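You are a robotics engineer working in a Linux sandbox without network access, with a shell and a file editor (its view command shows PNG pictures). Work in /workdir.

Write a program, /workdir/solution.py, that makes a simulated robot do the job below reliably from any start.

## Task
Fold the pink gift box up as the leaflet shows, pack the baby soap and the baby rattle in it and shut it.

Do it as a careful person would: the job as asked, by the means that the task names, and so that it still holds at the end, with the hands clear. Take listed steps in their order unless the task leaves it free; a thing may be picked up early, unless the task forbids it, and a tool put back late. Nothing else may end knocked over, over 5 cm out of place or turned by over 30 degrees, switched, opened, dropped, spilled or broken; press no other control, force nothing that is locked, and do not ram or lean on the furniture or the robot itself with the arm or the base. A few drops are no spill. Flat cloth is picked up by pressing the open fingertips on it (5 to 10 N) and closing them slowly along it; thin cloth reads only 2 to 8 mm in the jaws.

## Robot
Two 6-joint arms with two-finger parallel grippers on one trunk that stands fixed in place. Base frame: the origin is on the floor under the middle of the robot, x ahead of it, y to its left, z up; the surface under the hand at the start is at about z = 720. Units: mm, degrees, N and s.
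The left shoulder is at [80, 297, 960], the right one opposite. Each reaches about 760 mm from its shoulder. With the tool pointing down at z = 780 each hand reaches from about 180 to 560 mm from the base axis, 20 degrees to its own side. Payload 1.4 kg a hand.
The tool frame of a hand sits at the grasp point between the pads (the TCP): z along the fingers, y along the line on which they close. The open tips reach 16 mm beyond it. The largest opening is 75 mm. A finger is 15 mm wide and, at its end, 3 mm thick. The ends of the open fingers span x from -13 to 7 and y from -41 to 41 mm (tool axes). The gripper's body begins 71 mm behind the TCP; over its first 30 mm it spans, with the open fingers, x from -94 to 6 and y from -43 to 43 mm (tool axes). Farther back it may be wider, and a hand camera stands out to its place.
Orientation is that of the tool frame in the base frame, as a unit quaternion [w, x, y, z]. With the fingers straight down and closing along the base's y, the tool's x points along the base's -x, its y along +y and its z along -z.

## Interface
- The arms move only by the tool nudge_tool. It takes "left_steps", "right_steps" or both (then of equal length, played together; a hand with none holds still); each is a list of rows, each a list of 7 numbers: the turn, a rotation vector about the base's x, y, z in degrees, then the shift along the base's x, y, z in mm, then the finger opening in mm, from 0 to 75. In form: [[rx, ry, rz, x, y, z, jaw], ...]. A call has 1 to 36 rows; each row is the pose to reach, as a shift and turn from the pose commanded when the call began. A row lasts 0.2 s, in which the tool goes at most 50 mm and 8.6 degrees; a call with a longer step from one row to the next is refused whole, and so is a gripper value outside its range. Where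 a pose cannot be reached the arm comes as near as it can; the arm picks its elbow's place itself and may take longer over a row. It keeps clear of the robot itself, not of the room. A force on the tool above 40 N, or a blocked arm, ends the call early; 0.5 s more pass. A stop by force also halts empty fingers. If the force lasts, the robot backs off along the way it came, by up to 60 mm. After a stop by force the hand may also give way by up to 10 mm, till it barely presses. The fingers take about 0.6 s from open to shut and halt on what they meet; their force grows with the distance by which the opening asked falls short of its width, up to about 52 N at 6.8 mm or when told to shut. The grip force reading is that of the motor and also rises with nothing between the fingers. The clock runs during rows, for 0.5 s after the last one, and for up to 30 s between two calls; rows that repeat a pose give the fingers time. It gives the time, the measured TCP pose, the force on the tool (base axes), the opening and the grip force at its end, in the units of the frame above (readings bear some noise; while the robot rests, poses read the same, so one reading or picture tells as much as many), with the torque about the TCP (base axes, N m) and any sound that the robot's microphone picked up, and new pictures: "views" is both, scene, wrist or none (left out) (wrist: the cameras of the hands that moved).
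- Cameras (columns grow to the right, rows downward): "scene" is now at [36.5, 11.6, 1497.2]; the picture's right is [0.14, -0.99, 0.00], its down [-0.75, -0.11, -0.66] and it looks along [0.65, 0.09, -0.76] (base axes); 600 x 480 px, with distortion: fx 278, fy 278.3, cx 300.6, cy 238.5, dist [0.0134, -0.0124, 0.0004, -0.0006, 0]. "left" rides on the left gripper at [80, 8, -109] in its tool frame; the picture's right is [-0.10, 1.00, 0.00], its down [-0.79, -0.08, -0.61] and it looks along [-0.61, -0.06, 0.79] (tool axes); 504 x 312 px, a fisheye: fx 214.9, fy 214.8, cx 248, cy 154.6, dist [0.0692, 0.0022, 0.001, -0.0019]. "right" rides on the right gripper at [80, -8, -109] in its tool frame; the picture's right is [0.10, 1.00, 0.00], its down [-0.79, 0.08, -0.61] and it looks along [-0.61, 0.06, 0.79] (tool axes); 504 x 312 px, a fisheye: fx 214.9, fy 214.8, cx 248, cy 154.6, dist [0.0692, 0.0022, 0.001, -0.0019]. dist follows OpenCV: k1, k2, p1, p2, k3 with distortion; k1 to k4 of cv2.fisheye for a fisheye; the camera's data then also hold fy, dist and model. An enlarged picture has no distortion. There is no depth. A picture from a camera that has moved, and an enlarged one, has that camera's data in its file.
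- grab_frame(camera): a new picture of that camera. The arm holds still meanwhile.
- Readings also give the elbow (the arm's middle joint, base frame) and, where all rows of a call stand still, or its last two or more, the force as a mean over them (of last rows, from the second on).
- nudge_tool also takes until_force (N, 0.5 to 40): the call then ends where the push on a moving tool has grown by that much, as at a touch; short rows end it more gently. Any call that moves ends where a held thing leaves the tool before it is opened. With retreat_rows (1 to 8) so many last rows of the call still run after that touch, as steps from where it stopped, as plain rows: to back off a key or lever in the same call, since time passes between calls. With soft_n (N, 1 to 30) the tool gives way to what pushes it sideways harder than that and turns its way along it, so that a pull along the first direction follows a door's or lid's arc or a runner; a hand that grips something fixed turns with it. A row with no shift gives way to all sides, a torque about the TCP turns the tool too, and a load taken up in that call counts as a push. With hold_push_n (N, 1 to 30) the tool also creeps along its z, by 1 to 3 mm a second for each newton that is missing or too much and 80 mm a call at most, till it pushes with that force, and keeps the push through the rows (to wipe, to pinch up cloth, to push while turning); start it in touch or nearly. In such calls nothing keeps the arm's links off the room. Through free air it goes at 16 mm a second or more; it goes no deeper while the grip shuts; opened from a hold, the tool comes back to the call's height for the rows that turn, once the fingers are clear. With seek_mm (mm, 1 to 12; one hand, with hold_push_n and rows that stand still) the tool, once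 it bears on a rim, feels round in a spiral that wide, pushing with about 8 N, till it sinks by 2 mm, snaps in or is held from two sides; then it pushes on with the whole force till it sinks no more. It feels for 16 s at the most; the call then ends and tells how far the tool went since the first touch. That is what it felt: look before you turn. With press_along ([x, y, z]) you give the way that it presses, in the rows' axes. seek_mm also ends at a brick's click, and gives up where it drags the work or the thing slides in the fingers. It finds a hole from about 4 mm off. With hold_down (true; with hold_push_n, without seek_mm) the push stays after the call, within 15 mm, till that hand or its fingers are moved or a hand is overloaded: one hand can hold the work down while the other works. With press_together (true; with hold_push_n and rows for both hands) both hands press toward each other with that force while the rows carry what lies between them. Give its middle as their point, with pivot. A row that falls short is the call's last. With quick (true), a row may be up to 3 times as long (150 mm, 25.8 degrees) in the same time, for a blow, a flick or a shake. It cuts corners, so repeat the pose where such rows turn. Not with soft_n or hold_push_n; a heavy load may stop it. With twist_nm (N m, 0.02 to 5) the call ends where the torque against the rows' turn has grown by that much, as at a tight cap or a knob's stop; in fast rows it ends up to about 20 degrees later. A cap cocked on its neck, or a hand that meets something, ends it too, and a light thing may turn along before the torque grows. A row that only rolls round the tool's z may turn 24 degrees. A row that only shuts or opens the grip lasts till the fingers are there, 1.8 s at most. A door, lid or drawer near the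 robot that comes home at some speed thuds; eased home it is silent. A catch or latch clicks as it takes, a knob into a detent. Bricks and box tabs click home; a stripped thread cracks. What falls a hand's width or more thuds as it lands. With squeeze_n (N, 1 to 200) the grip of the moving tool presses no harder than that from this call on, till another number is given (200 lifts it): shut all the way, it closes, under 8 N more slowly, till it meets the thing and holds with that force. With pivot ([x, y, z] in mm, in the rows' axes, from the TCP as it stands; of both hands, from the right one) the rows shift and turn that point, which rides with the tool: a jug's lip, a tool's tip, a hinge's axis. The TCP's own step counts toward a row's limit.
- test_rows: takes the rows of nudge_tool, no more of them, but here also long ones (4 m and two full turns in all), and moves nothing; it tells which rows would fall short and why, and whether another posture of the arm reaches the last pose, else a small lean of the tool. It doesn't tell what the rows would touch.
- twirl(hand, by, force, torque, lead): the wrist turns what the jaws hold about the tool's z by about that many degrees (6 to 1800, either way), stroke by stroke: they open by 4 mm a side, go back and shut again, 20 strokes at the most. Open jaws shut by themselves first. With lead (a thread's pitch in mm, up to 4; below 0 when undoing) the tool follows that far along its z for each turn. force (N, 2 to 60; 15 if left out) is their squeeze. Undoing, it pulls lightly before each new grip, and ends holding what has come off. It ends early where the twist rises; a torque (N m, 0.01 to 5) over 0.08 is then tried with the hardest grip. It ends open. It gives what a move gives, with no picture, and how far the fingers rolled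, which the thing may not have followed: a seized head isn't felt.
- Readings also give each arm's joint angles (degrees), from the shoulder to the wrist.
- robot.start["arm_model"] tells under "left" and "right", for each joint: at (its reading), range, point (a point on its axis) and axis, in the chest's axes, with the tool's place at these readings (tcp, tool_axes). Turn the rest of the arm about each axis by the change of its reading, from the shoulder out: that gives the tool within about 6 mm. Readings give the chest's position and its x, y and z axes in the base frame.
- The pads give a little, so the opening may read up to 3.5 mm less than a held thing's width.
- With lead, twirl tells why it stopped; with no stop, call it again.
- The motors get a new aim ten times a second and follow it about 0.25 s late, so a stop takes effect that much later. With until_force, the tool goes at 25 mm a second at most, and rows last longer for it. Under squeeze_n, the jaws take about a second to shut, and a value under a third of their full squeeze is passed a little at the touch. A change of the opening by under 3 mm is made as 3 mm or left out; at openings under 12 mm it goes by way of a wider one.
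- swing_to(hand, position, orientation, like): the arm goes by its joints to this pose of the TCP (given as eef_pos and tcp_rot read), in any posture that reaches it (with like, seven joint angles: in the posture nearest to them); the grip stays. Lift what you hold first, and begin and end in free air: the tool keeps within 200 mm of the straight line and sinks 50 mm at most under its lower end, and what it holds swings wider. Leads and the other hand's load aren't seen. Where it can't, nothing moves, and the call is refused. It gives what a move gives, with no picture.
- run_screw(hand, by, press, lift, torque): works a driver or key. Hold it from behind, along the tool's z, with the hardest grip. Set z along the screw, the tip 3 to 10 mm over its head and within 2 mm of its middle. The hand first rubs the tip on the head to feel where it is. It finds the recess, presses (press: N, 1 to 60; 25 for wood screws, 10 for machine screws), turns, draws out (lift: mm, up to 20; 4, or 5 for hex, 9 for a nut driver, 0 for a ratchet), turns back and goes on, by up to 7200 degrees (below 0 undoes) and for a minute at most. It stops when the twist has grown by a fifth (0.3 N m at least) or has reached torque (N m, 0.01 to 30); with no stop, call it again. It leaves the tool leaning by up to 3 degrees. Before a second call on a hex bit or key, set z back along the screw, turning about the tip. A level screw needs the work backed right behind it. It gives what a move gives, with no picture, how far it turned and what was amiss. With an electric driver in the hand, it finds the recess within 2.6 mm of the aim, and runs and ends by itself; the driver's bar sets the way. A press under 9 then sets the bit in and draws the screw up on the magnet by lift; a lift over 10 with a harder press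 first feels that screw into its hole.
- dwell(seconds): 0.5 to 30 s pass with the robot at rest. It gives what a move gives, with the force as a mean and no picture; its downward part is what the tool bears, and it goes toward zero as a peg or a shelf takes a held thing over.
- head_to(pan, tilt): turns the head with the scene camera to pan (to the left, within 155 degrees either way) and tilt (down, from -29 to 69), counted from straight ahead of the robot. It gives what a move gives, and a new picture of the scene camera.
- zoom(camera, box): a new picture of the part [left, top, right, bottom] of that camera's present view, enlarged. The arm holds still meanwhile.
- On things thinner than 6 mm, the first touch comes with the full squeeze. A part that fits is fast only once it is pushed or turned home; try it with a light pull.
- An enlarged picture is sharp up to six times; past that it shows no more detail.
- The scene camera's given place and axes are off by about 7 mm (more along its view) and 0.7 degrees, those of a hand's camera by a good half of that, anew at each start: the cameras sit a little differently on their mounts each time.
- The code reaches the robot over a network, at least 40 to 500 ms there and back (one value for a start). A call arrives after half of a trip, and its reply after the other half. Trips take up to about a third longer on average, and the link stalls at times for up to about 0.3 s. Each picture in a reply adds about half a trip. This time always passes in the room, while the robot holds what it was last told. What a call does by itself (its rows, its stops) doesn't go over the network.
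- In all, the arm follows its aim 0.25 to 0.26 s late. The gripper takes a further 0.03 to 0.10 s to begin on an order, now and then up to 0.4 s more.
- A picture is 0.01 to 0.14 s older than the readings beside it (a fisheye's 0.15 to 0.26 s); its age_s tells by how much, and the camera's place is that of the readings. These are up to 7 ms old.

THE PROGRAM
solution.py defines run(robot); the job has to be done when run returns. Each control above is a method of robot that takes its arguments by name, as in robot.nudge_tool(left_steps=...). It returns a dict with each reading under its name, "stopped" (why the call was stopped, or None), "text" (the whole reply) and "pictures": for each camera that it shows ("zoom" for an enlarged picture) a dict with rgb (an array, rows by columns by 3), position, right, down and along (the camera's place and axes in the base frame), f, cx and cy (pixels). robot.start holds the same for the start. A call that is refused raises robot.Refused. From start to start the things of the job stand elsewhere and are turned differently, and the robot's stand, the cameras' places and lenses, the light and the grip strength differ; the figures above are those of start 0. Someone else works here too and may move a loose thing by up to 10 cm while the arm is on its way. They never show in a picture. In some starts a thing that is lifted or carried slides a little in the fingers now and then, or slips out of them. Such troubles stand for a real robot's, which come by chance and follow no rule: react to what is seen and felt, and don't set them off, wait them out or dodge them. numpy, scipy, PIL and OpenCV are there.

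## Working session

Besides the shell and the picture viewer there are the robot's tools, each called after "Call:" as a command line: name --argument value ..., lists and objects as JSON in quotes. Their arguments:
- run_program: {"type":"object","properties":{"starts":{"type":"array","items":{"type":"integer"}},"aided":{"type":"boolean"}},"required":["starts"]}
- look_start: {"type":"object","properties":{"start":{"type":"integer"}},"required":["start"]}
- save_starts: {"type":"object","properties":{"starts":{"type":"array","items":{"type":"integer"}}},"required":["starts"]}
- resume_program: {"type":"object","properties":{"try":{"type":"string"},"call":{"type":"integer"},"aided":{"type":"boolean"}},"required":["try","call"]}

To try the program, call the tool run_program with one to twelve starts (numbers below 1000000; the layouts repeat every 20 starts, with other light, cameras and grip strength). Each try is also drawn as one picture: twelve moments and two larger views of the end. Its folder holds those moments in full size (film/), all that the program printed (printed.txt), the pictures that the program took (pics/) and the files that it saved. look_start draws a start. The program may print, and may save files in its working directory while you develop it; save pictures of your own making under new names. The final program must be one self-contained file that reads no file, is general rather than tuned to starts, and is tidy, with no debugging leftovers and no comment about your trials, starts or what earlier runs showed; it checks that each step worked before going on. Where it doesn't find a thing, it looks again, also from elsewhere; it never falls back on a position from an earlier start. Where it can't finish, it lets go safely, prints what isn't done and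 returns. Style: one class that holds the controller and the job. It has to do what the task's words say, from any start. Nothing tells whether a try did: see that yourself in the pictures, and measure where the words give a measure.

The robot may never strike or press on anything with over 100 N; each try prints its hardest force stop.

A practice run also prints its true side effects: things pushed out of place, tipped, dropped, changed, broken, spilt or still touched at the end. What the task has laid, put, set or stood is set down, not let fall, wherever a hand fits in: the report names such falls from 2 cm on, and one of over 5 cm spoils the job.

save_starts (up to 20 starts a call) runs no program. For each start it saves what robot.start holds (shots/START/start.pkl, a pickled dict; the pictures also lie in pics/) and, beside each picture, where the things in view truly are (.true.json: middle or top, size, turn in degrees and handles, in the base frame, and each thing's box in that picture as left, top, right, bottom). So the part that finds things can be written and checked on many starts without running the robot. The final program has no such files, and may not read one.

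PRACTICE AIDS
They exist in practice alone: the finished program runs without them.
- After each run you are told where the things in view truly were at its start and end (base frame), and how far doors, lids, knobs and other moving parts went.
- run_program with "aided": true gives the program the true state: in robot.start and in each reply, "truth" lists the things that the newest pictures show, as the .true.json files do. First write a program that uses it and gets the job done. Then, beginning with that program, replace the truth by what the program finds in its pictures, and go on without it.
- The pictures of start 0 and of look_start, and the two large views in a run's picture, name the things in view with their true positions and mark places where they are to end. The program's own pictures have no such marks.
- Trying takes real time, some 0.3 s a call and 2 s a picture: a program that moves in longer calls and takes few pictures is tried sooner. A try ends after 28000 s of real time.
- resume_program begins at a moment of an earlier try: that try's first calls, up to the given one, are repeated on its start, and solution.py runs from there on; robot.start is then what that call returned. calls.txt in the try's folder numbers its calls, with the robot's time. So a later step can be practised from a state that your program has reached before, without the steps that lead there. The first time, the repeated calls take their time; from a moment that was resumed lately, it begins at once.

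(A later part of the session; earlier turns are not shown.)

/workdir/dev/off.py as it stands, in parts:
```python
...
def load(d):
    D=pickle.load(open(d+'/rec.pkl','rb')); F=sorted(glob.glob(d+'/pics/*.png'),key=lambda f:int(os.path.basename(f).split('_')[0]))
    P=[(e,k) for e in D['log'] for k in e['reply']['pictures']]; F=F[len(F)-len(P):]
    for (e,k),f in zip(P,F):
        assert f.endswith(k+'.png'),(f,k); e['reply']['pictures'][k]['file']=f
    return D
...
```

```bash
cd /workdir && cat dev/trace.py dev/rec.py dev/mkres2.py dev/dry2.py dev/clear.py b.sh
```

```text
SHORT={'right side':'sR','left side':'sL','right front ear':'eFR','left front ear':'eFL','right back ear':'eBR','left back ear':'eBL','right wing':'wR','left wing':'wL'}
def trace(s,r):
    """write a line per move / look to trace.txt"""
    f=open('trace.txt','w'); last={}
    def changes():
        o=[f'{SHORT.get(k,k)}={v:g}' for k,v in r.true.items() if k in PANELS and abs(v-last.get(k,0))>.45]; last.update({k:v for k,v in r.true.items() if k in PANELS and abs(v-last.get(k,0))>.45}); return ' '.join(o)
    def who():
        return [x for x in traceback.extract_stack() if x.filename==__FILE__ and x.name not in('work','go','play','who','swing','look','hover','wait','run','job','wrapped','rise','looked','tag','together')][-1:]
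    def tag(): w=who(); return f'{w[0].name}:{w[0].lineno}' if w else ''
    def wrapf(name):
        old=getattr(s,name)
        def wrapped(*a,**k):
            try: return old(*a,**k)
            finally:
                if s.place is not None and 'calibrate' not in tag() and not(name=='wait' and a[0]<1):
                    hs=[p[0] for p in a] if name=='play' else []
                    print(r.n,int(s.reply['time_s']),tag(),*[f"{h.name[0]} {s.fingertip(h,1).round().astype(int)}{s.fingertip(h,-1).round().astype(int)} j{s.opening(h):.0f} g{s.reply[h.name+'_finger_force']:.0f} F{np.round(np.array(s.reply[h.name+'_ft_force'])@turn(z=s.place[2])).astype(int)}" for h in hs],r.true.get('place'),r.true.get('tilt') or '',changes(),s.reply.get('heard') or '',file=f,flush=True)
        setattr(s,name,wrapped)
    wrapf('play'); wrapf('wait')
    oldl=s.look; oldt=s.track; sh=[]
    def tr(*a): v=oldt(*a); sh.append(round(float(v),2)); return v
    s.track=tr
    def looked(*a,**k):
        sh.clear()
        try: return oldl(*a,**k)
        finally:
            un=dict(a[1]) if len(a)>1 else dict(k.get('unsure',{}))
            print(r.n,'LOOK',tag(),sh,'err',wrap(s.place-r.true['place']) if 'place' in r.true else s.place,' '.join(f'{SHORT.get(n,n)}={s.angles[n]:.0f}({r.true.get(n,np.nan):.0f})' for n in PANELS if n in un or abs(s.angles[n]-r.true.get(n,s.angles[n]))>4),changes(),file=f,flush=True)
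    s.look=looked
    s.__dict__['_f']=lambda:f


import pickle, copy, traceback
np.set_printoptions(precision=1, suppress=True, linewidth=170)
TN={'inner wall':'inner','wall top':'top','front wall':'front','right front ear':'right front ear','left front ear':'left front ear','right side':'right side','left side':'left side','back wall':'back','right back ear':'right back ear','left back ear':'left back ear','lid':'lid','right lid wing':'right wing','left lid wing':'left wing','lid flap':'flap'}
class Rec:
    def __init__(s,robot): s._r=robot; s.start=robot.start; s.Refused=robot.Refused; s.log=[]; s.true={}; s.job=None; s.note(robot.start); s.n=0
    def note(s,r):
        for t in r.get('truth') or []:
            if t['name']=='pink gift box': s.true['place']=np.array([*t['centre'][:2],t['yaw']]); s.true['tilt']=t['tilt']
            elif t['name'][14:] in TN: s.true[TN[t['name'][14:]]]=t['now']
            elif t['name'].startswith('baby'): s.true[t['name'][5:]]=np.array([*t['centre'],t['yaw'],t['tilt']])
    def __getattr__(s,k):
        def f(**kw):
            before=s.job.state() if s.job else None
            r=getattr(s._r,k)(**kw); s.note(r); s.n+=1
            q={a:b for a,b in r.items() if a not in('pictures','truth')}
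            q['pictures']={a:{x:y for x,y in b.items() if x!='rgb'} for a,b in (r.get('pictures') or {}).items()}
            s.log.append(dict(call=k,kw=kw,reply=q,true=dict(s.true),state=before,where=[x.name for x in traceback.extract_stack()[:-1] if x.filename==__FILE__][2:]))
            odd=[l for l in r['text'].split('\n') if l.startswith(('heard','stopped','Stopped')) or 'out of reach' in l]
            if odd or r.get('stopped'): print('NOTE',s.n,r.get('time_s'),(r.get('stopped') or '')[:90],[o[:150] for o in odd])
            return r
        return f
__FILE__=Rec.note.__code__.co_filename
class Dev(GiftBoxJob):
    def state(s):
        d={k:v for k,v in vars(s).items() if k not in('robot','reply','hands','left','right','overview') and not callable(v)}
        d['hands']=[{k:v for k,v in vars(h).items() if k!='views'} for h in s.hands]
        if hasattr(s,'overview'): d['overview']=dict(p=s.overview.p,R=s.overview.R,lens={k:v for k,v in s.overview.lens.items() if k!='rgb'})
        return copy.deepcopy(d)
def run(robot):
    r=Rec(robot); s=Dev(r); r.job=s
    try: job(s,r)
    except Exception as e: print('FAIL',r.n,repr(e),[f'{x.name}:{x.lineno}' for x in traceback.extract_tb(e.__traceback__)][1:])
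    finally: pickle.dump(dict(log=r.log,start={k:v for k,v in robot.start.items()},end=s.state(),views=[h.views for h in s.hands]),open('rec.pkl','wb'))
"""python3 dev/mkres2.py RUNDIR CALL -> dev/res.py (state after that call)"""
import sys,pickle,base64,zlib
d=pickle.load(open(f'runs/{sys.argv[1]}/rec.pkl','rb')); n=int(sys.argv[2])-d.get('n0',0); log=d['log']
st=dict(log[n]['state'] if n<len(log) else d['end']); st['hands']=log[n-1]['state']['hands']
print(log[n-1]['call'],log[n-1]['where'],log[n-1]['reply'].get('stopped'),log[n-1]['true'])
blob=base64.b64encode(zlib.compress(pickle.dumps(dict(state=st,true=log[n-1]['true'],n=int(sys.argv[2]),reply=[l['reply'] for l in log[:n] if 'left_opening' in l['reply']][-1])))).decode()
open('dev/res.py','w').write(f'''
RES={blob!r}
def run(robot):
    import base64,zlib
    d=pickle.loads(zlib.decompress(base64.b64decode(RES))); st=d['state']
    r=Rec(robot); r.true={{**d['true'],**r.true}}; r.n=d['n']; s=Dev.__new__(Dev); r.job=s
    s.robot=r; s.reply={{**d['reply'],**robot.start}}
    s.left,s.right=s.hands=tuple(SimpleNamespace(**h,views=[]) for h in st.pop('hands'))
    s.overview=SimpleNamespace(**st.pop('overview'),pink=np.zeros((480,600))); vars(s).update(st)
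    try: job(s,r)
    except Exception as e: print('FAIL',r.n,repr(e),[f'{{x.name}}:{{x.lineno}}' for x in traceback.extract_tb(e.__traceback__)][1:])
    finally: pickle.dump(dict(log=r.log,n0=d['n'],end=s.state()),open('rec.pkl','wb'))
''')
# kinematic dry run: readings follow commands, looks are scripted
import pickle,sys,numpy as np,os
G={'__name__':'x'}; exec(compile(open('/workdir/solution.py').read(),'solution.py','exec'),G); globals().update(G)
os.chdir('/tmp')
S=pickle.load(open('/workdir/shots/0/start.pkl','rb'))
place=np.array([float(a) for a in sys.argv[1:4]])
class Fake:
    Refused=KeyError
    def __init__(s): s.start=dict(S); s.t=0; s.jaw={'left':75,'right':75}
    def __getattr__(s,k):
        def f(**kw):
            r=dict(S,pictures={},stopped=None,text='')
            s.t+=.5+.2*len(kw.get('left_steps') or kw.get('right_steps') or [])+kw.get('seconds',0); r['time_s']=s.t
            for h in JOB[0].hands:
                r[h.name+'_joint angles']=np.insert(h.q,2,0)
                if h.name+'_steps' in kw: s.jaw[h.name]=kw[h.name+'_steps'][-1][6]
                r[h.name+'_opening']=s.jaw[h.name]
            if kw.get('squeeze_n')==24: r['heard']='click'
            return r
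        return f
JOB=[]
def cs(s): JOB.append(s); s.place=place; s.park(s.left); s.park(s.right); s.robot.true['place']=place
def look(s,hand=None,unsure=(),slack=4):
    for n,(a,b) in dict(unsure).items():
        if 'ear' in n: s.angles[n]=87 if b>50 else -10
        else: s.angles[n]=min(b,s.angles[n]+(12 if n=='inner' else 24))
GiftBoxJob.calibrate_scene=cs; GiftBoxJob.calibrate=lambda s,n:0; GiftBoxJob.look=look
if len(sys.argv)>4: exec(open(sys.argv[4]).read())
r=Fake(); G['run'](r); print('ok',r.t)
# appended to dry2: clearance between the hands / arms, trunk margin and joint margins per step
import traceback,collections
def balls(h,q,jaw):
    p,R=true_pose(h,q); pts=forward(h,q)[2]; s=jaw/2; B=[]
    for sg in(1,-1): B+=[((0,sg*(s+2),12),5),((-10,sg*(s+4),-10),14),((-20,sg*(s+9),-35),22),((-60,sg*12,-52),22),((-84,sg*10,-60),12)]
    B+=[((x,y,-83),15) for x in(-8,-32,-56,-80) for y in(-31,0,31)]+[((-44,0,z),31) for z in(-110,-135)]+[((x,0,-118),10) for x in(10,30,50)]+[((85,0,-118),22)]
    out=[np.r_[p+R@np.array(c,float),r] for c,r in B]
    for a,b,r in((pts[2],pts[3],38),(pts[3],pts[4],38),(pts[4],p+R@[-44,0,-150],36)): out+=[np.r_[a+(b-a)*k,r] for k in np.linspace(0,1,7)]
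    return np.array(out)
REP=collections.OrderedDict()
oldplay=GiftBoxJob.play
def play(s,*paths,**o):
    w=[x for x in traceback.extract_stack() if x.filename=='solution.py' and x.name not in('work','go','play','swing','hover','run','wrapped','rise','park')][-1]
    if w.name=='job': key='job:%d'%w.lineno
    else: key=w.name+':'+str([x for x in traceback.extract_stack() if x.name=='job'][0].lineno)
    P={h.name:p for h,p in paths}; e=REP.setdefault(key,dict(gap=999,trunk=999,joint=99,pitch=0))
    for k in range(max(map(len,P.values()))):
        B=[]
        for h in s.hands:
            q,pose=P[h.name][min(k,len(P[h.name])-1)] if h.name in P else (h.q,h.way)
            B.append(balls(h,q,pose.jaw))
            if h.name in P:
                low=B[-1][B[-1][:,2]-B[-1][:,3]<920]
                if len(low): e['trunk']=min(e['trunk'],round((low[:,0]-low[:,3]).min()-178))
                m=np.minimum(q-h.limits[0],h.limits[1]-q)
                if m.min()<e['joint']: e['joint']=round(m.min(),1); e['j']=h.name[0]+str(m.argmin())
        d=np.linalg.norm(B[0][:,None,:3]-B[1][None,:,:3],axis=2)-B[0][:,None,3]-B[1][None,:,3]
        e['gap']=min(e['gap'],round(d.min()))
    return oldplay(s,*paths,**o)
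GiftBoxJob.play=play
import atexit
atexit.register(lambda:[print(k,v) for k,v in REP.items()])
#!/bin/bash
cd /workdir; cat "$@" > solution.py; python3 -m py_compile solution.py
```

```bash
cd /workdir && ls runs | tail -12; for s in 0 8; do echo == $s; cat runs/047_start$s/trace.txt | cut -c1-220 | head -90; done
```

```text
045_start0
045_start13
045_start15
045_start8
046_start0
046_start13
046_start15
046_start8
047_start0
047_start13
047_start15
047_start8
== 0
24 30 park:563 l [ 138 -297  195][ 136 -221  196] j75 g0 F[-4 -2  1] [429. 115. 178.]   
40 53 park:563 r [114 457 196][111 533 195] j75 g0 F[-3  1  1] [429. 115. 178.]   
41 57 hold:822 l [   3 -153   81][   3 -147   81] j5 g0 F[4 1 0] [429. 115. 178.]   
44 LOOK hold:822 [0.89] err [ 0.5 -2.2  0.1]  
45 61 hold:823 l [   4 -151   12][   4 -145   12] j5 g0 F[0 1 2] [429. 115. 178.]   
46 63 hold:824 l [   3 -152    1][   3 -146    1] j5 g0 F[-1 -1 17] [429. 115. 178.]   
47 66 hold:822 r [  3 229  82][  3 234  82] j4 g0 F[6 2 0] [429. 115. 178.]   
50 LOOK hold:822 [0.85] err [ 0.5 -2.2  0.2]  
51 69 hold:823 r [  7 225  13][  6 230  13] j4 g0 F[0 0 1] [429. 115. 178.]   
52 71 hold:824 r [  2 225   4][  2 231   4] j4 g0 F[ 0  0 17] [429. 115. 178.]   
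53 73 drag_blank:842 l [   8 -140    2][   8 -134    2] j4 g0 F[-3 -5  9] r [  5 237   4][  5 241   4] j4 g0 F[-4 -6 12] [424. 106. 179.]   
54 75 drag_blank:842 l [  25 -115    2][  25 -109    2] j5 g0 F[-6 -4 11] r [ 20 265   3][ 20 270   3] j4 g0 F[-5 -7 12] [410.  87. 179.]   
55 76 drag_blank:842 l [ 42 -94   2][ 42 -88   2] j5 g2 F[-7 -4 11] r [ 33 287   3][ 33 292   3] j5 g2 F[-6 -7 11] [395.  69. 180.]   
56 78 drag_blank:842 l [ 58 -76   2][ 58 -70   2] j5 g1 F[-7 -4 12] r [ 44 305   4][ 44 311   4] j5 g3 F[-5 -7 13] [ 381.   54. -179.]   
57 79 drag_blank:842 l [ 58 -76   2][ 58 -70   2] j5 g2 F[-4 -5 12] r [ 43 306   3][ 43 312   3] j5 g2 F[-5 -6 13] [ 381.   54. -179.]   
58 80 drag_blank:842 l [ 58 -76   2][ 58 -70   2] j5 g2 F[-4 -5 11] r [ 43 306   4][ 43 311   4] j4 g2 F[-5 -6 12] [ 381.   54. -179.]   
59 81 drag_blank:842 l [ 58 -76   2][ 58 -70   2] j5 g1 F[-6 -4 10] r [ 43 305   4][ 43 311   4] j4 g2 F[-5 -4 12] [ 381.   54. -179.]   
60 83 drag_blank:846 l [ 58 -76   2][ 58 -70   2] j5 g0 F[-4  0 -2] r [ 42 304   4][ 42 309   4] j4 g0 F[-1 -1  0] [ 381.   54. -179.]   
61 85 drag_blank:849 l [   0 -150   81][   0 -145   82] j5 g0 F[ 0 -1 -2] [ 381.   54. -179.]   
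62 87 park:563 l [  72 -378  195][  71 -302  195] j75 g0 F[-4 -1  2] [ 381.   54. -179.]   
63 89 drag_blank:849 r [ -3 230  82][ -3 235  82] j4 g0 F[ 1  1 -1] [ 381.   54. -179.]   
64 92 park:563 r [ 71 383 195][ 72 459 197] j75 g0 F[-3  0  1] [ 381.   54. -179.]   
66 LOOK drag_blank:851 [0.9] err [ 0.9 -2.2 -0.5]  
100 146 park:563 l [  78 -367  194][  78 -291  194] j75 g0 F[ 0  0 -2] [ 381.   54. -179.]   
134 200 park:563 r [ 82 393 194][ 83 469 195] j75 g0 F[ 1  0 -2] [ 381.   54. -179.]   
136 LOOK  [0.89] err [ 0.6 -2.3 -0.6]  
137 206 fold_up:920 l [   2 -178   78][   3 -102   81] j75 g0 F[ 4 -1  1] [ 381.   54. -179.]   
140 LOOK fold_up:920 [0.88] err [ 0.6 -2.3 -0.6]  
141 209 land:867 l [   6 -182   10][   7 -106   12] j75 g0 F[0 0 1] [ 381.   54. -179.]   
142 212 land:868 l [   6 -182   -2][   6 -106    1] j75 g0 F[ 0  2 31] [ 381.   54. -179.]   
143 218 pinch_up:876 l [   4 -178    0][   4 -106    3] j70 g8 F[ 1 -3 30] [ 381.   55. -179.]   
144 221 pinch_up:883 l [   4 -162   42][   5 -114    6] j59 g5 F[ 0 -2 23] [ 381.   54. -179.]  inner=29.5 top=17.9 
145 224 pinch_up:888 l [   1 -187   19][   1 -112    8] j75 g0 F[ 0 -1 -2] [ 381.   54. -179.]  inner=9.2 top=3.8 
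148 LOOK fold_up:930 [0.84] err [ 0.7 -2.3 -0.6] inner=13(9) 
149 228 fold_up:931 l [  -2 -185   91][  -3 -110   81] j75 g0 F[ 1  0 -2] [ 381.   54. -179.]   
150 232 fold_up:920 l [ 68 -45  82][144 -45  79] j75 g0 F[-3  3 -1] [ 381.   54. -179.]   
153 LOOK fold_up:920 [0.79] err [ 0.8 -2.3 -0.6]  
154 235 land:867 l [ 73 -51  10][149 -51   9] j75 g0 F[-1  0  2] [ 381.   54. -179.]   
155 238 land:868 l [ 73 -51   0][149 -51  -2] j75 g0 F[-1  0 32] [ 381.   54. -179.]   
156 244 pinch_up:876 l [ 71 -49   3][140 -49   0] j68 g13 F[ 5  0 30] [ 381.   54. -179.]   
157 247 pinch_up:883 l [ 78 -50   6][125 -49  41] j57 g5 F[ 4 -2 25] [ 381.   54. -179.]  sR=45.7 
158 250 pinch_up:888 l [ 72 -44  10][147 -44  21] j75 g0 F[ 0  0 -2] [ 381.   54. -179.]  sR=18.9 
161 LOOK fold_up:930 [0.74] err [ 0.5 -2.4 -0.5] sR=19(19) 
162 253 land:867 l [ 71 -48  11][147 -49  10] j75 g0 F[-2  2 -2] [ 381.   54. -179.]   
163 256 land:868 l [ 71 -52   0][146 -52  -2] j74 g0 F[ 0  0 31] [ 381.   54. -179.]   
164 262 pinch_up:876 l [ 68 -48   3][136 -49   0] j67 g11 F[ 4  1 30] [ 381.   54. -179.]   
165 265 pinch_up:883 l [ 70 -49   6][116 -48  40] j56 g6 F[ 2 -2 26] [ 381.   54. -179.]  sR=71.3 
166 268 pinch_up:888 l [ 69 -46   9][144 -46  20] j75 g0 F[ 0  0 -2] [ 381.   54. -179.]  sR=32.7 
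169 LOOK fold_up:930 [0.73] err [-0.1 -2.3 -0.4] sR=33(33) 
170 272 land:867 l [ 65 -48  11][141 -49  10] j75 g0 F[-3  2 -2] [ 381.   54. -179.]   
171 274 land:868 l [ 66 -51   0][142 -51  -2] j75 g0 F[-1  0 31] [ 381.   54. -179.]   
172 279 sweep_over:910 l [ 68 -50   8][ 85 -49  22] j21 g0 F[ 4 -2 27] [ 379.   54. -179.]  sR=122.3 
173 283 sweep_over:913 l [ 61 -45   8][137 -45   9] j75 g0 F[ 0  0 -3] [ 379.   54. -179.]  sR=63.7 
176 LOOK fold_up:930 [0.71] err [ 0.8 -2.5 -0.3] sR=64(64) 
177 286 land:867 l [ 41 -44  13][117 -44  10] j75 g0 F[ 2 -1  2] [ 379.   54. -179.]   
178 289 land:868 l [ 43 -49   0][119 -50  -2] j75 g0 F[ 2  1 30] [ 379.   54. -179.]   
179 293 sweep_over:910 l [ 45 -48   7][ 68 -47  24] j28 g2 F[-2  2 22] [ 379.   54. -179.]  eFR=-9.5 sR=139.5 eBR=-9.5 
180 298 sweep_over:913 l [ 41 -45   8][117 -45   8] j75 g0 F[ 0  0 -3] [ 379.   54. -179.]  eFR=-0.9 sR=72.7 eBR=-0.9 
183 LOOK fold_up:930 [0.61] err [ 0.6 -2.7 -0.3] sR=72(73) eFR=4(-1) eBR=4(-1) 
184 301 land:867 l [ 36 -46  10][113 -46   8] j75 g0 F[-3  3 -2] [ 379.   54. -179.]   
185 303 land:868 l [ 39 -51   0][115 -51  -2] j74 g0 F[ 0  1 31] [ 379.   54. -179.]   
186 308 sweep_over:910 l [ 40 -50   7][ 67 -49  26] j32 g0 F[-3  2 22] [ 378.   53. -179.]  eFR=-9.7 sR=139.5 eBR=-9.7 
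187 312 sweep_over:913 l [ 35 -43   7][111 -44   8] j75 g0 F[ 1 -1 -3] [ 378.   53. -179.]  eFR=-0.7 sR=76.3 eBR=-0.7 
190 LOOK fold_up:930 [0.69] err [ 0.7 -1.7 -0.2] sR=76(76) eFR=-0(-1) eBR=-1(-1) 
191 315 land:867 l [ 32 -46  11][108 -46   9] j75 g0 F[-3  2 -2] [ 378.   53. -179.]   
192 318 land:868 l [ 35 -52   0][111 -52  -2] j75 g0 F[ 0  0 30] [ 378.   53. -179.]   
193 324 sweep_over:910 l [ 43 -49   7][ 67 -49  21] j26 g4 F[-1  2 25] [ 378.   53. -179.]  eFR=-27.5 sR=146.6 eBR=-27.5 
194 330 sweep_over:912 [ 378.   53. -179.]  eFR=-30.2 sR=147.4 eBR=-30.1 
195 335 sweep_over:913 l [ 34 -45   7][109 -45   8] j74 g0 F[ 0  0 -3] [ 378.   53. -179.]  eFR=-12.8 sR=87.2 eBR=-12.8 
198 LOOK fold_up:930 [0.77] err [ 0.5 -1.7 -0.3] sR=87(87) eFR=-13(-13) eBR=-13(-13) 
199 338 land:867 l [ 27 -45  11][103 -45   9] j74 g0 F[-3  3 -2] [ 378.   53. -179.]   
200 340 land:868 l [ 30 -49   0][105 -49  -3] j74 g0 F[ 0  0 30] [ 378.   53. -179.]   
201 346 sweep_over:910 l [ 34 -47   9][ 61 -47  22] j29 g6 F[-1  2 26] [ 377.   53. -179.]  eFR=-33.4 sR=150.6 eBR=-33.6 
202 353 sweep_over:912 [ 377.   53. -179.]  eFR=-68.1 sR=157.7 eBR=-68.1 
203 357 sweep_over:913 l [ 25 -45   8][102 -45   8] j75 g0 F[ 1  0 -3] [ 377.   53. -179.]  eFR=-36.4 sR=93.4 eBR=-36.4 
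206 LOOK fold_up:930 [0.75] err [ 0.5 -1.8 -0.2] sR=93(93) eFR=-36(-36) eBR=-37(-36) 
207 361 fold_up:931 l [ 20 -43  82][ 96 -43  82] j75 g0 F[ 1  0 -2] [ 377.   53. -179.]   
208 364 fold_up:920 l [-143  -45   79][-67 -45  81] j75 g0 F[ 7 -4  0] [ 377.   53. -179.]   
211 LOOK fold_up:920 [0.92] err [ 0.7 -1.8 -0.2] inner=14(9) 
212 367 land:867 l [-143  -45   10][-67 -46  13] j75 g0 F[1 0 2] [ 377.   53. -179.]   
213 370 land:868 l [-141  -45   -2][-65 -46   2] j75 g0 F[-3  2 30] [ 377.   53. -179.]   
214 376 pinch_up:876 l [-140  -45    0][-69 -45   3] j70 g11 F[-2 -1 26] [ 378.   53. -179.]  sL=0.7 
215 379 pinch_up:883 l [-115  -44   35][-68 -45   3] j55 g0 F[-3  2 18] [ 378.   53. -179.]  sL=13.4 
216 383 pinch_up:888 l [-142  -46   15][-67 -47   5] j75 g0 F[ 0  1 -2] [ 378.   53. -179.]   
219 LOOK fold_up:930 [0.89] err [ 0.9 -1.8 -0.3] sL=12(13) 
220 386 land:867 l [-148  -44   10][-72 -43  11] j75 g0 F[ 7 -2  1] [ 378.   53. -179.]   
221 389 land:868 l [-139  -46   -2][-63 -47   1] j75 g0 F[ 0  1 31] [ 378.   53. -179.]   
222 395 pinch_up:876 l [-137  -46    0][-66 -46   3] j70 g13 F[-5  1 25] [ 380.   53. -179.]   
223 398 pinch_up:883 l [-118  -44   37][-71 -44   4] j56 g5 F[-5  1 17] [ 378.   53. -179.]  sL=61.2 
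225 402 pinch_up:885 l [-112  -42   33][-74 -41   2] j48 g7 F[0 0 5] [ 369.   51. -178.]  sR=92.6 sL=55.9 
== 8
24 34 park:563 l [ 135 -355  195][ 109 -283  195] j75 g0 F[-2 -2  0] [301.  37. 159.]   
40 59 park:563 r [-133  351  195][-161  422  195] j75 g0 F[-4  0  1] [301.  37. 159.]   
41 63 hold:822 l [   2 -151   81][   2 -146   81] j4 g0 F[ 4 -2  0] [301.  37. 159.]   
44 LOOK hold:822 [0.86] err [ 0.4 -1.1  0.3]  
45 67 hold:823 l [   7 -150   13][   7 -145   13] j4 g0 F[ 0 -2  2] [301.  37. 159.]   
46 70 hold:824 l [   4 -150    3][   4 -145    3] j4 g0 F[-1 -1 18] [301.  37. 159.]   
47 73 hold:822 r [-55 183  82][-56 189  82] j5 g0 F[-1  0  3] [301.  37. 159.]   
50 LOOK hold:822 [0.85] err [ 0.4 -1.   0.3]  
51 77 hold:823 r [-53 183  12][-53 189  12] j5 g0 F[-1  0  1] [301.  37. 159.]   
52 80 hold:824 r [-56 180   4][-56 186   4] j5 g0 F[-1  2 21] [301.  37. 159.]   
53 82 drag_blank:842 l [   4 -151    3][   4 -146    3] j4 g0 F[ 5  7 16] r [-55 182   5][-56 188   5] j5 g0 F[10  4 18] [301.  37. 159.]   
54 84 drag_blank:842 l [ -15 -173    3][ -16 -167    3] j4 g1 F[ 5  3 17] r [-139  139    4][-140  146    4] j5 g1 F[11  6 13] [341.  43. 166.]   
55 86 drag_blank:842 l [ -18 -178    3][ -19 -173    3] j4 g1 F[ 6  3 15] r [-173  119    4][-175  125    3] j5 g1 F[11  7 16] [357.  44. 170.]   
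56 89 drag_blank:842 l [ -18 -178    3][ -20 -173    3] j4 g0 F[ 5  2 15] r [-174  119    4][-176  125    4] j5 g1 F[11  5 18] [357.  44. 170.]   
57 90 drag_blank:842 l [ -18 -178    3][ -20 -173    3] j4 g0 F[ 5  3 14] r [-173  120    4][-175  125    4] j5 g0 F[10  3 16] [357.  44. 170.]   
58 91 drag_blank:842 l [ -18 -178    3][ -20 -173    2] j4 g1 F[ 3  1 15] r [-178  117    4][-180  123    4] j5 g0 F[12  6 16] [359.  44. 171.]   
59 92 drag_blank:842 l [ -19 -177    2][ -21 -172    2] j4 g0 F[ 2  1 14] r [-190  112    3][-192  117    3] j5 g0 F[11  5 15] [363.  43. 172.]   
60 94 drag_blank:846 l [ -19 -176    3][ -21 -171    3] j4 g0 F[0 0 4] r [-193  110    3][-195  115    3] j5 g0 F[2 1 3] [363.  43. 172.]   
61 96 drag_blank:849 l [  -3 -155   81][  -3 -150   81] j4 g0 F[ 1  0 -2] [363.  42. 172.]   
62 99 park:563 l [  76 -381  193][  75 -305  192] j75 g0 F[-3  0  0] [363.  42. 172.]   
63 101 drag_blank:849 r [-63 177  79][-63 183  79] j5 g0 F[ 1  0 -1] [363.  42. 172.]   
64 104 park:563 r [ 72 380 194][ 74 456 195] j75 g0 F[-3  1  1] [363.  42. 172.]   
66 LOOK drag_blank:851 [0.86] err [ 0.5 -0.5  0.7]  
67 108 hold:822 l [   6 -154   79][   6 -149   79] j3 g0 F[ 5  0 -1] [363.  42. 172.]   
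70 LOOK hold:822 [0.88] err [ 0.4 -0.5  0.7]  
71 112 hold:823 l [   6 -150   12][   6 -146   12] j3 g0 F[-2  0  1] [363.  42. 172.]   
72 114 hold:824 l [   3 -149    3][   3 -144    3] j3 g0 F[-1 -2 18] [363.  42. 172.]   
73 117 hold:822 r [  5 232  81][  5 236  81] j3 g0 F[-1  0  1] [363.  42. 172.]   
76 LOOK hold:822 [0.83] err [ 0.4 -0.5  0.7]  
77 121 hold:823 r [  6 230  12][  6 235  12] j3 g0 F[0 0 1] [363.  42. 172.]   
78 124 hold:824 r [  4 230   4][  4 234   4] j3 g0 F[-2  2 20] [363.  42. 172.]   
79 125 drag_blank:842 l [   3 -149    3][   3 -145    3] j3 g0 F[-6 -1 11] r [  5 231   4][  5 236   4] j3 g0 F[10  1 17] [363.  42. 172.]   
80 126 drag_blank:842 l [   2 -149    3][   2 -145    3] j3 g0 F[-7  1 11] r [  4 231   5][  3 236   5] j4 g0 F[14  2 19] [364.  42. 173.]   
81 128 drag_blank:842 l [   6 -150    3][   6 -146    3] j3 g0 F[-4 -1 12] r [-44 225   4][-44 229   4] j4 g1 F[11  4 16] [375.  44. 178.]   
82 129 drag_blank:842 l [   7 -151    3][   6 -146    3] j3 g0 F[-7  0 12] r [-49 224   4][-50 228   4] j4 g0 F[12  2 17] [376.  44. 179.]   
83 130 drag_blank:842 l [   7 -152    3][   6 -147    3] j3 g0 F[-6  2 12] r [-50 224   4][-51 228   4] j4 g0 F[12  3 17] [376.  44. 179.]   
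84 132 drag_blank:842 l [   7 -151    3][   6 -147    3] j3 g0 F[-5  1 12] r [-50 223   4][-51 228   4] j4 g0 F[ 8  1 17] [376.  44. 179.]   
85 133 drag_blank:842 l [   7 -151    3][   6 -147    3] j3 g0 F[-6  1 12] r [-51 223   4][-52 228   4] j4 g0 F[ 8  1 17] [376.  44. 179.]   
86 134 drag_blank:846 l [   7 -151    2][   6 -146    2] j3 g0 F[ 0  0 -1] r [-51 222   4][-51 226   4] j3 g0 F[2 0 3] [376.  44. 179.]   
87 137 drag_blank:849 l [  -3 -152   81][  -3 -147   81] j3 g0 F[ 1  0 -2] [376.  44. 179.]   
88 139 park:563 l [  75 -380  196][  74 -304  195] j75 g0 F[-4 -1  0] [376.  44. 179.]   
89 141 drag_blank:849 r [ -3 228  80][ -3 232  80] j3 g0 F[ 1  1 -2] [376.  44. 179.]   
90 143 park:563 r [ 70 382 194][ 72 458 195] j75 g0 F[-2  1  2] [376.  44. 179.]   
92 LOOK drag_blank:851 [0.89] err [ 0.  -1.3  0. ]  
126 203 park:563 l [  83 -372  192][  81 -296  191] j75 g0 F[-1 -1  0] [376.  44. 179.]   
160 260 park:563 r [ 70 385 193][ 68 461 194] j75 g0 F[-2  0  1] [376.  44. 179.]   
162 LOOK  [0.9] err [ 0.7 -1.4 -0.2]  
163 268 fold_up:920 l [   6 -182   80][   8 -106   83] j75 g0 F[ 5 -1  0] [376.  44. 179.]   
166 LOOK fold_up:920 [0.91] err [ 0.7 -1.4 -0.1]  
167 272 land:867 l [   6 -181    9][   7 -105   12] j75 g0 F[0 1 1] [376.  44. 179.]   
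168 275 land:868 l [   7 -181   -1][   7 -105    2] j75 g0 F[-1  3 31] [376.  44. 179.]   
169 281 pinch_up:876 l [   3 -178    0][   4 -106    3] j71 g14 F[ 3 -2 29] [376.  45. 179.]   
170 284 pinch_up:883 l [   4 -162   42][   5 -114    6] j59 g6 F[ 1 -2 22] [376.  44. 179.]  inner=35.6 top=12.5 
171 288 pinch_up:888 l [   1 -185   19][   1 -109    8] j75 g0 F[-1 -1 -4] [376.  44. 179.]  inner=13.2 top=0.8 
174 LOOK fold_up:930 [0.87] err [ 0.8 -1.1 -0.2] inner=15(13) 
175 292 fold_up:931 l [  -2 -183   92][  -3 -108   82] j75 g0 F[ 0  0 -2] [376.  44. 179.]   
176 296 fold_up:920 l [ 67 -47  82][143 -45  79] j75 g0 F[-3  2 -1] [376.  44. 179.]   
179 LOOK fold_up:920 [0.79] err [ 0.8 -1.1 -0.1]  
180 300 land:867 l [ 69 -48  10][145 -48   8] j75 g0 F[-1 -1  2] [376.  44. 179.]   
181 303 land:868 l [ 72 -51   1][148 -51  -1] j75 g0 F[ 1  0 31] [376.  44. 179.]   
182 309 pinch_up:876 l [ 71 -49   3][140 -49   1] j68 g15 F[ 3  0 30] [375.  44. 179.]   
183 312 pinch_up:883 l [ 80 -50   7][125 -49  41] j56 g5 F[ 3 -1 25] [377.  43. 178.]  sR=44.5 
184 315 pinch_up:888 l [ 72 -47   9][147 -46  20] j74 g0 F[ 0 -1 -2] [377.  43. 178.]  sR=19.7 
187 LOOK fold_up:930 [0.77] err [ 1.1 -0.8  0.7] sR=20(20) 
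188 319 land:867 l [ 69 -50  12][145 -50  11] j74 g0 F[-3  2 -2] [377.  43. 178.]   
189 322 land:868 l [ 69 -53   1][145 -53  -2] j74 g0 F[ 0  0 31] [377.  43. 178.]   
190 328 pinch_up:876 l [ 68 -50   2][137 -50  -1] j68 g6 F[ 4  0 29] [376.  43. 178.]   
191 331 pinch_up:883 l [ 72 -51   6][116 -50  39] j54 g7 F[ 3 -2 25] [377.  43. 178.]  sR=72.3 
192 334 pinch_up:888 l [ 70 -47  10][145 -46  21] j75 g0 F[ 0 -1 -4] [380.  42. 178.]  sR=33.4 
195 LOOK fold_up:930 [0.72] err [ 1.3 -1.1  0.2] sR=34(33) 
196 338 land:867 l [ 64 -49  11][140 -49  10] j75 g0 F[-3  3 -2] [380.  42. 178.]   
197 341 land:868 l [ 64 -51   1][140 -51  -2] j75 g0 F[ 1 -2 32] [380.  42. 178.]   
198 346 sweep_over:910 l [ 66 -51   7][ 84 -51  22] j22 g0 F[ 4 -2 27] [380.  42. 178.]  sR=122.9 
199 350 sweep_over:913 l [ 60 -46   8][136 -46   8] j75 g0 F[ 0  0 -3] [380.  42. 178.]  sR=64.4 
202 LOOK fold_up:930 [0.67] err [ 1.  -1.3  0.3] sR=65(64) 
203 353 land:867 l [ 39 -45  12][115 -45  10] j75 g0 F[ 4 -2  1] [380.  42. 178.]   
204 356 land:868 l [ 42 -50   0][117 -50  -2] j74 g0 F[ 0  0 31] [380.  42. 178.]   
205 361 sweep_over:910 l [ 45 -48   7][ 68 -48  24] j28 g3 F[-2  3 22] [380.  41. 178.]  eFR=-12.1 sR=140.8 eBR=-12.1 
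206 366 sweep_over:913 l [ 41 -47   7][117 -46   8] j75 g0 F[ 0  0 -3] [380.  41. 178.]  eFR=-0.2 sR=73.8 eBR=-0.2 
209 LOOK fold_up:930 [0.6] err [ 0.6 -0.4  0.2] sR=74(74) eFR=4(-0) eBR=5(-0) 
210 369 land:867 l [ 34 -48  11][110 -48   9] j75 g0 F[-2  3 -2] [380.  41. 178.]   
211 372 land:868 l [ 36 -51   0][112 -51  -2] j75 g0 F[ 2  0 31] [380.  41. 178.]   
212 377 sweep_over:910 l [ 46 -49   7][ 70 -49  21] j26 g5 F[-2  1 25] [379.  41. 178.]  eFR=-21.7 sR=144.7 eBR=-21.7 
213 384 sweep_over:912 [379.  41. 178.]  eFR=-27.9 sR=146.7 eBR=-27.9 
214 389 sweep_over:913 l [ 33 -46   9][109 -45   9] j75 g0 F[ 1  0 -2] [380.  41. 178.]  eFR=-11.8 sR=86.6 eBR=-11.8 
217 LOOK fold_up:930 [0.73] err [ 0.5 -0.5  0.3] sR=87(87) eFR=-12(-12) eBR=-12(-12) 
218 392 land:867 l [ 26 -46  12][102 -46  10] j75 g0 F[-3  4 -2] [380.  41. 178.]   
219 395 land:868 l [ 30 -51   0][106 -52  -2] j75 g0 F[ 2  0 32] [380.  41. 178.]   
220 401 sweep_over:910 l [ 32 -50  10][ 59 -50  23] j28 g7 F[-2  1 26] [379.  41. 178.]  eFR=-32.1 sR=150.4 eBR=-32.3 
221 408 sweep_over:912 [379.  41. 178.]  eFR=-73.9 sR=159.6 eBR=-73.9 
```

```bash
cd /workdir && cat > dev/show.py <<'E'
import sys,pickle,numpy as np
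np.set_printoptions(precision=1,suppress=True,linewidth=170)
d=pickle.load(open(f'runs/{sys.argv[1]}/rec.pkl','rb')); n0=d.get('n0',0)
for n in range(int(sys.argv[2]),int(sys.argv[3])+1):
    l=d['log'][n-1-n0]; r=l['reply']
    print('---',n,l['call'],l['where'],{k:(len(v) if 'steps' in k else v) for k,v in l['kw'].items()})
    print('\n'.join(x[:260] for x in r['text'].split('\n') if not x.startswith(('chest','head','left_elbow','right_elbow','truth')+tuple(sys.argv[4:]))))
    for k in('left_steps','right_steps'):
        if k in l['kw']: print(k,'last',np.array(l['kw'][k][-1]))
E
python3 dev/show.py 047_start15 259 263 right_; sed -n '/^25[0-9] /,/^27[0-9] /p' runs/047_start15/trace.txt | cut -c1-200 | head -30
```

```text
--- 259 nudge_tool ['fold_up', 'sweep_over', 'land', 'work', 'go', 'wrapped', 'play', 'send'] {'left_steps': 3}
time_s: 529.5
left_eef_pos: [452.4, 67.1, 738.7]
left_tcp_rot: [0.028, 0.692, 0.721, -0.023]
left_ft_force: [-5.2, 2.5, 3.3]
left_wrist_torque: [0.03, -0.03, -0.04]
left_opening: 74.9
left_finger_force: 0.0
left_joint angles: [34.0, 58.8, 0.0, 72.2, 46.4, 86.8, -53.6]
left joints allow a turn about the tool's z of: [60.0, -180.0]
stops so far: 2
left_steps last [  0.6  12.8   2.4 -28.5   4.2 -27.7  75. ]
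--- 260 nudge_tool ['fold_up', 'sweep_over', 'land', 'work', 'go', 'wrapped', 'play', 'send'] {'left_steps': 10}
time_s: 532.6
left_eef_pos: [446.2, 66.3, 725.2]
left_tcp_rot: [0.015, 0.691, 0.723, -0.026]
left_ft_force: [-4.6, 0.7, 32.5]
left_wrist_torque: [0.18, -0.26, -0.16]
left_opening: 74.6
left_finger_force: 0.1
left_joint angles: [34.5, 60.8, 0.0, 71.6, 46.3, 86.8, -52.9]
left joints allow a turn about the tool's z of: [60.0, -180.0]
stops so far: 2
left_steps last [  1.8   7.1  -0.3 -44.6  18.3 -93.   75. ]
--- 261 nudge_tool ['fold_up', 'sweep_over', 'work', 'go', 'wrapped', 'play', 'send'] {'left_steps': 17, 'squeeze_n': 25}
time_s: 537.5
left_eef_pos: [359.2, 85.4, 762.8]
left_tcp_rot: [0.147, 0.69, 0.692, 0.153]
left_ft_force: [-1.1, -2.1, 15.0]
left_wrist_torque: [-0.09, 0.6, 0.15]
left_opening: 25.1
left_finger_force: 14.1
left_joint angles: [48.5, 33.8, 0.0, 120.5, 9.4, 108.5, -44.0]
left joints allow a turn about the tool's z of: [70.0, -170.0]
stops so far: 2
left_steps last [   7.3  -20.4   -2.4 -108.5   37.9    9.4   23. ]
--- 262 nudge_tool ['fold_up', 'sweep_over', 'work', 'go', 'wrapped', 'play', 'send'] {'left_steps': 17}
time_s: 541.9
left_eef_pos: [493.3, 41.6, 816.7]
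left_tcp_rot: [0.093, 0.694, 0.714, 0.02]
left_ft_force: [0.4, -1.1, -2.0]
left_wrist_torque: [-0.06, 0.02, 0.0]
left_opening: 74.9
left_finger_force: 0.2
left_joint angles: [35.0, 55.3, 0.0, 60.6, 53.2, 90.6, -53.4]
left joints allow a turn about the tool's z of: [60.0, -180.0]
stops so far: 2
left_steps last [-10.1   8.7   0.3 162.1 -60.7 103.6  75. ]
--- 263 dwell ['fold_up', 'looked', 'look', 'wrapped', 'wait'] {'seconds': 0.5}
time_s: 543.4
left_eef_pos: [493.3, 42.6, 819.6]
left_tcp_rot: [0.093, 0.695, 0.713, 0.021]
left_ft_force: [1.1, -1.0, -2.0]
left_mean force: [0.71, -1.24, -1.83]
left_wrist_torque: [-0.08, -0.01, 0.04]
left_opening: 74.9
left_finger_force: 0.1
left_joint angles: [35.0, 54.9, 0.0, 60.6, 53.6, 90.6, -53.7]
stops so far: 2
250 505 land:868 l [-137  -42   -5][-62 -43  -1] j74 g0 F[-3  3 29] [ 375.   37. -179.]   
251 511 pinch_up:876 l [-135  -41   -4][-62 -42  -1] j71 g12 F[-4  1 23] [ 376.   37. -179.]  sL=19.7 
252 514 pinch_up:883 l [-112  -39   32][-67 -38   1] j54 g5 F[-7  2 15] [ 373.   36. -179.]  sL=68.6 sR=94.6 
254 520 pinch_up:885 l [-106  -42   31][-70 -41   3] j45 g9 F[ 1 -2  6] [ 363.   34. -177.]  eFR=-41.8 sL=63.7 
255 525 pinch_up:888 l [-144  -40   12][-68 -41   2] j75 g0 F[-4  2 -1] [ 362.   34. -177.]  sL=32.9 
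258 LOOK fold_up:930 [0.88] err [-2.4 -1.6 -0.2] inner=14(9) sL=35(33) 
259 529 land:867 l [-133  -37   -2][-57 -39   1] j75 g0 F[ 5 -3  3] [ 360.   33. -177.]   
260 532 land:868 l [-127  -37  -10][-52 -38  -6] j75 g0 F[ 5 -1 32] [ 360.   33. -177.]   
261 537 sweep_over:910 l [-28 -64  35][ -4 -66  25] j25 g14 F[ 1  2 15] [258.  61. 180.]  sL=47 sR=93.9 
262 541 sweep_over:913 l [-175   -8   82][-99 -11  74] j75 g0 F[ 0  1 -2] [306.  62. 169.]  sL=24.6 
267 LOOK fold_up:930 [0.07, 0.81] err [-2.9 -2.7 -0.1] inner=14(9) sL=35(25) 
268 548 land:867 l [-179  -27   86][-103  -28   81] j75 g0 F[-7  3  0] [306.  62. 169.]   
269 551 land:868 l [-137  -31   17][-61 -34  21] j75 g0 F[-1  1  1] [306.  62. 169.]   
270 555 sweep_over:910 l [ 12 -87  14][ 35 -89   9] j23 g0 F[-1  1  2] [281.  63. 175.]   
```

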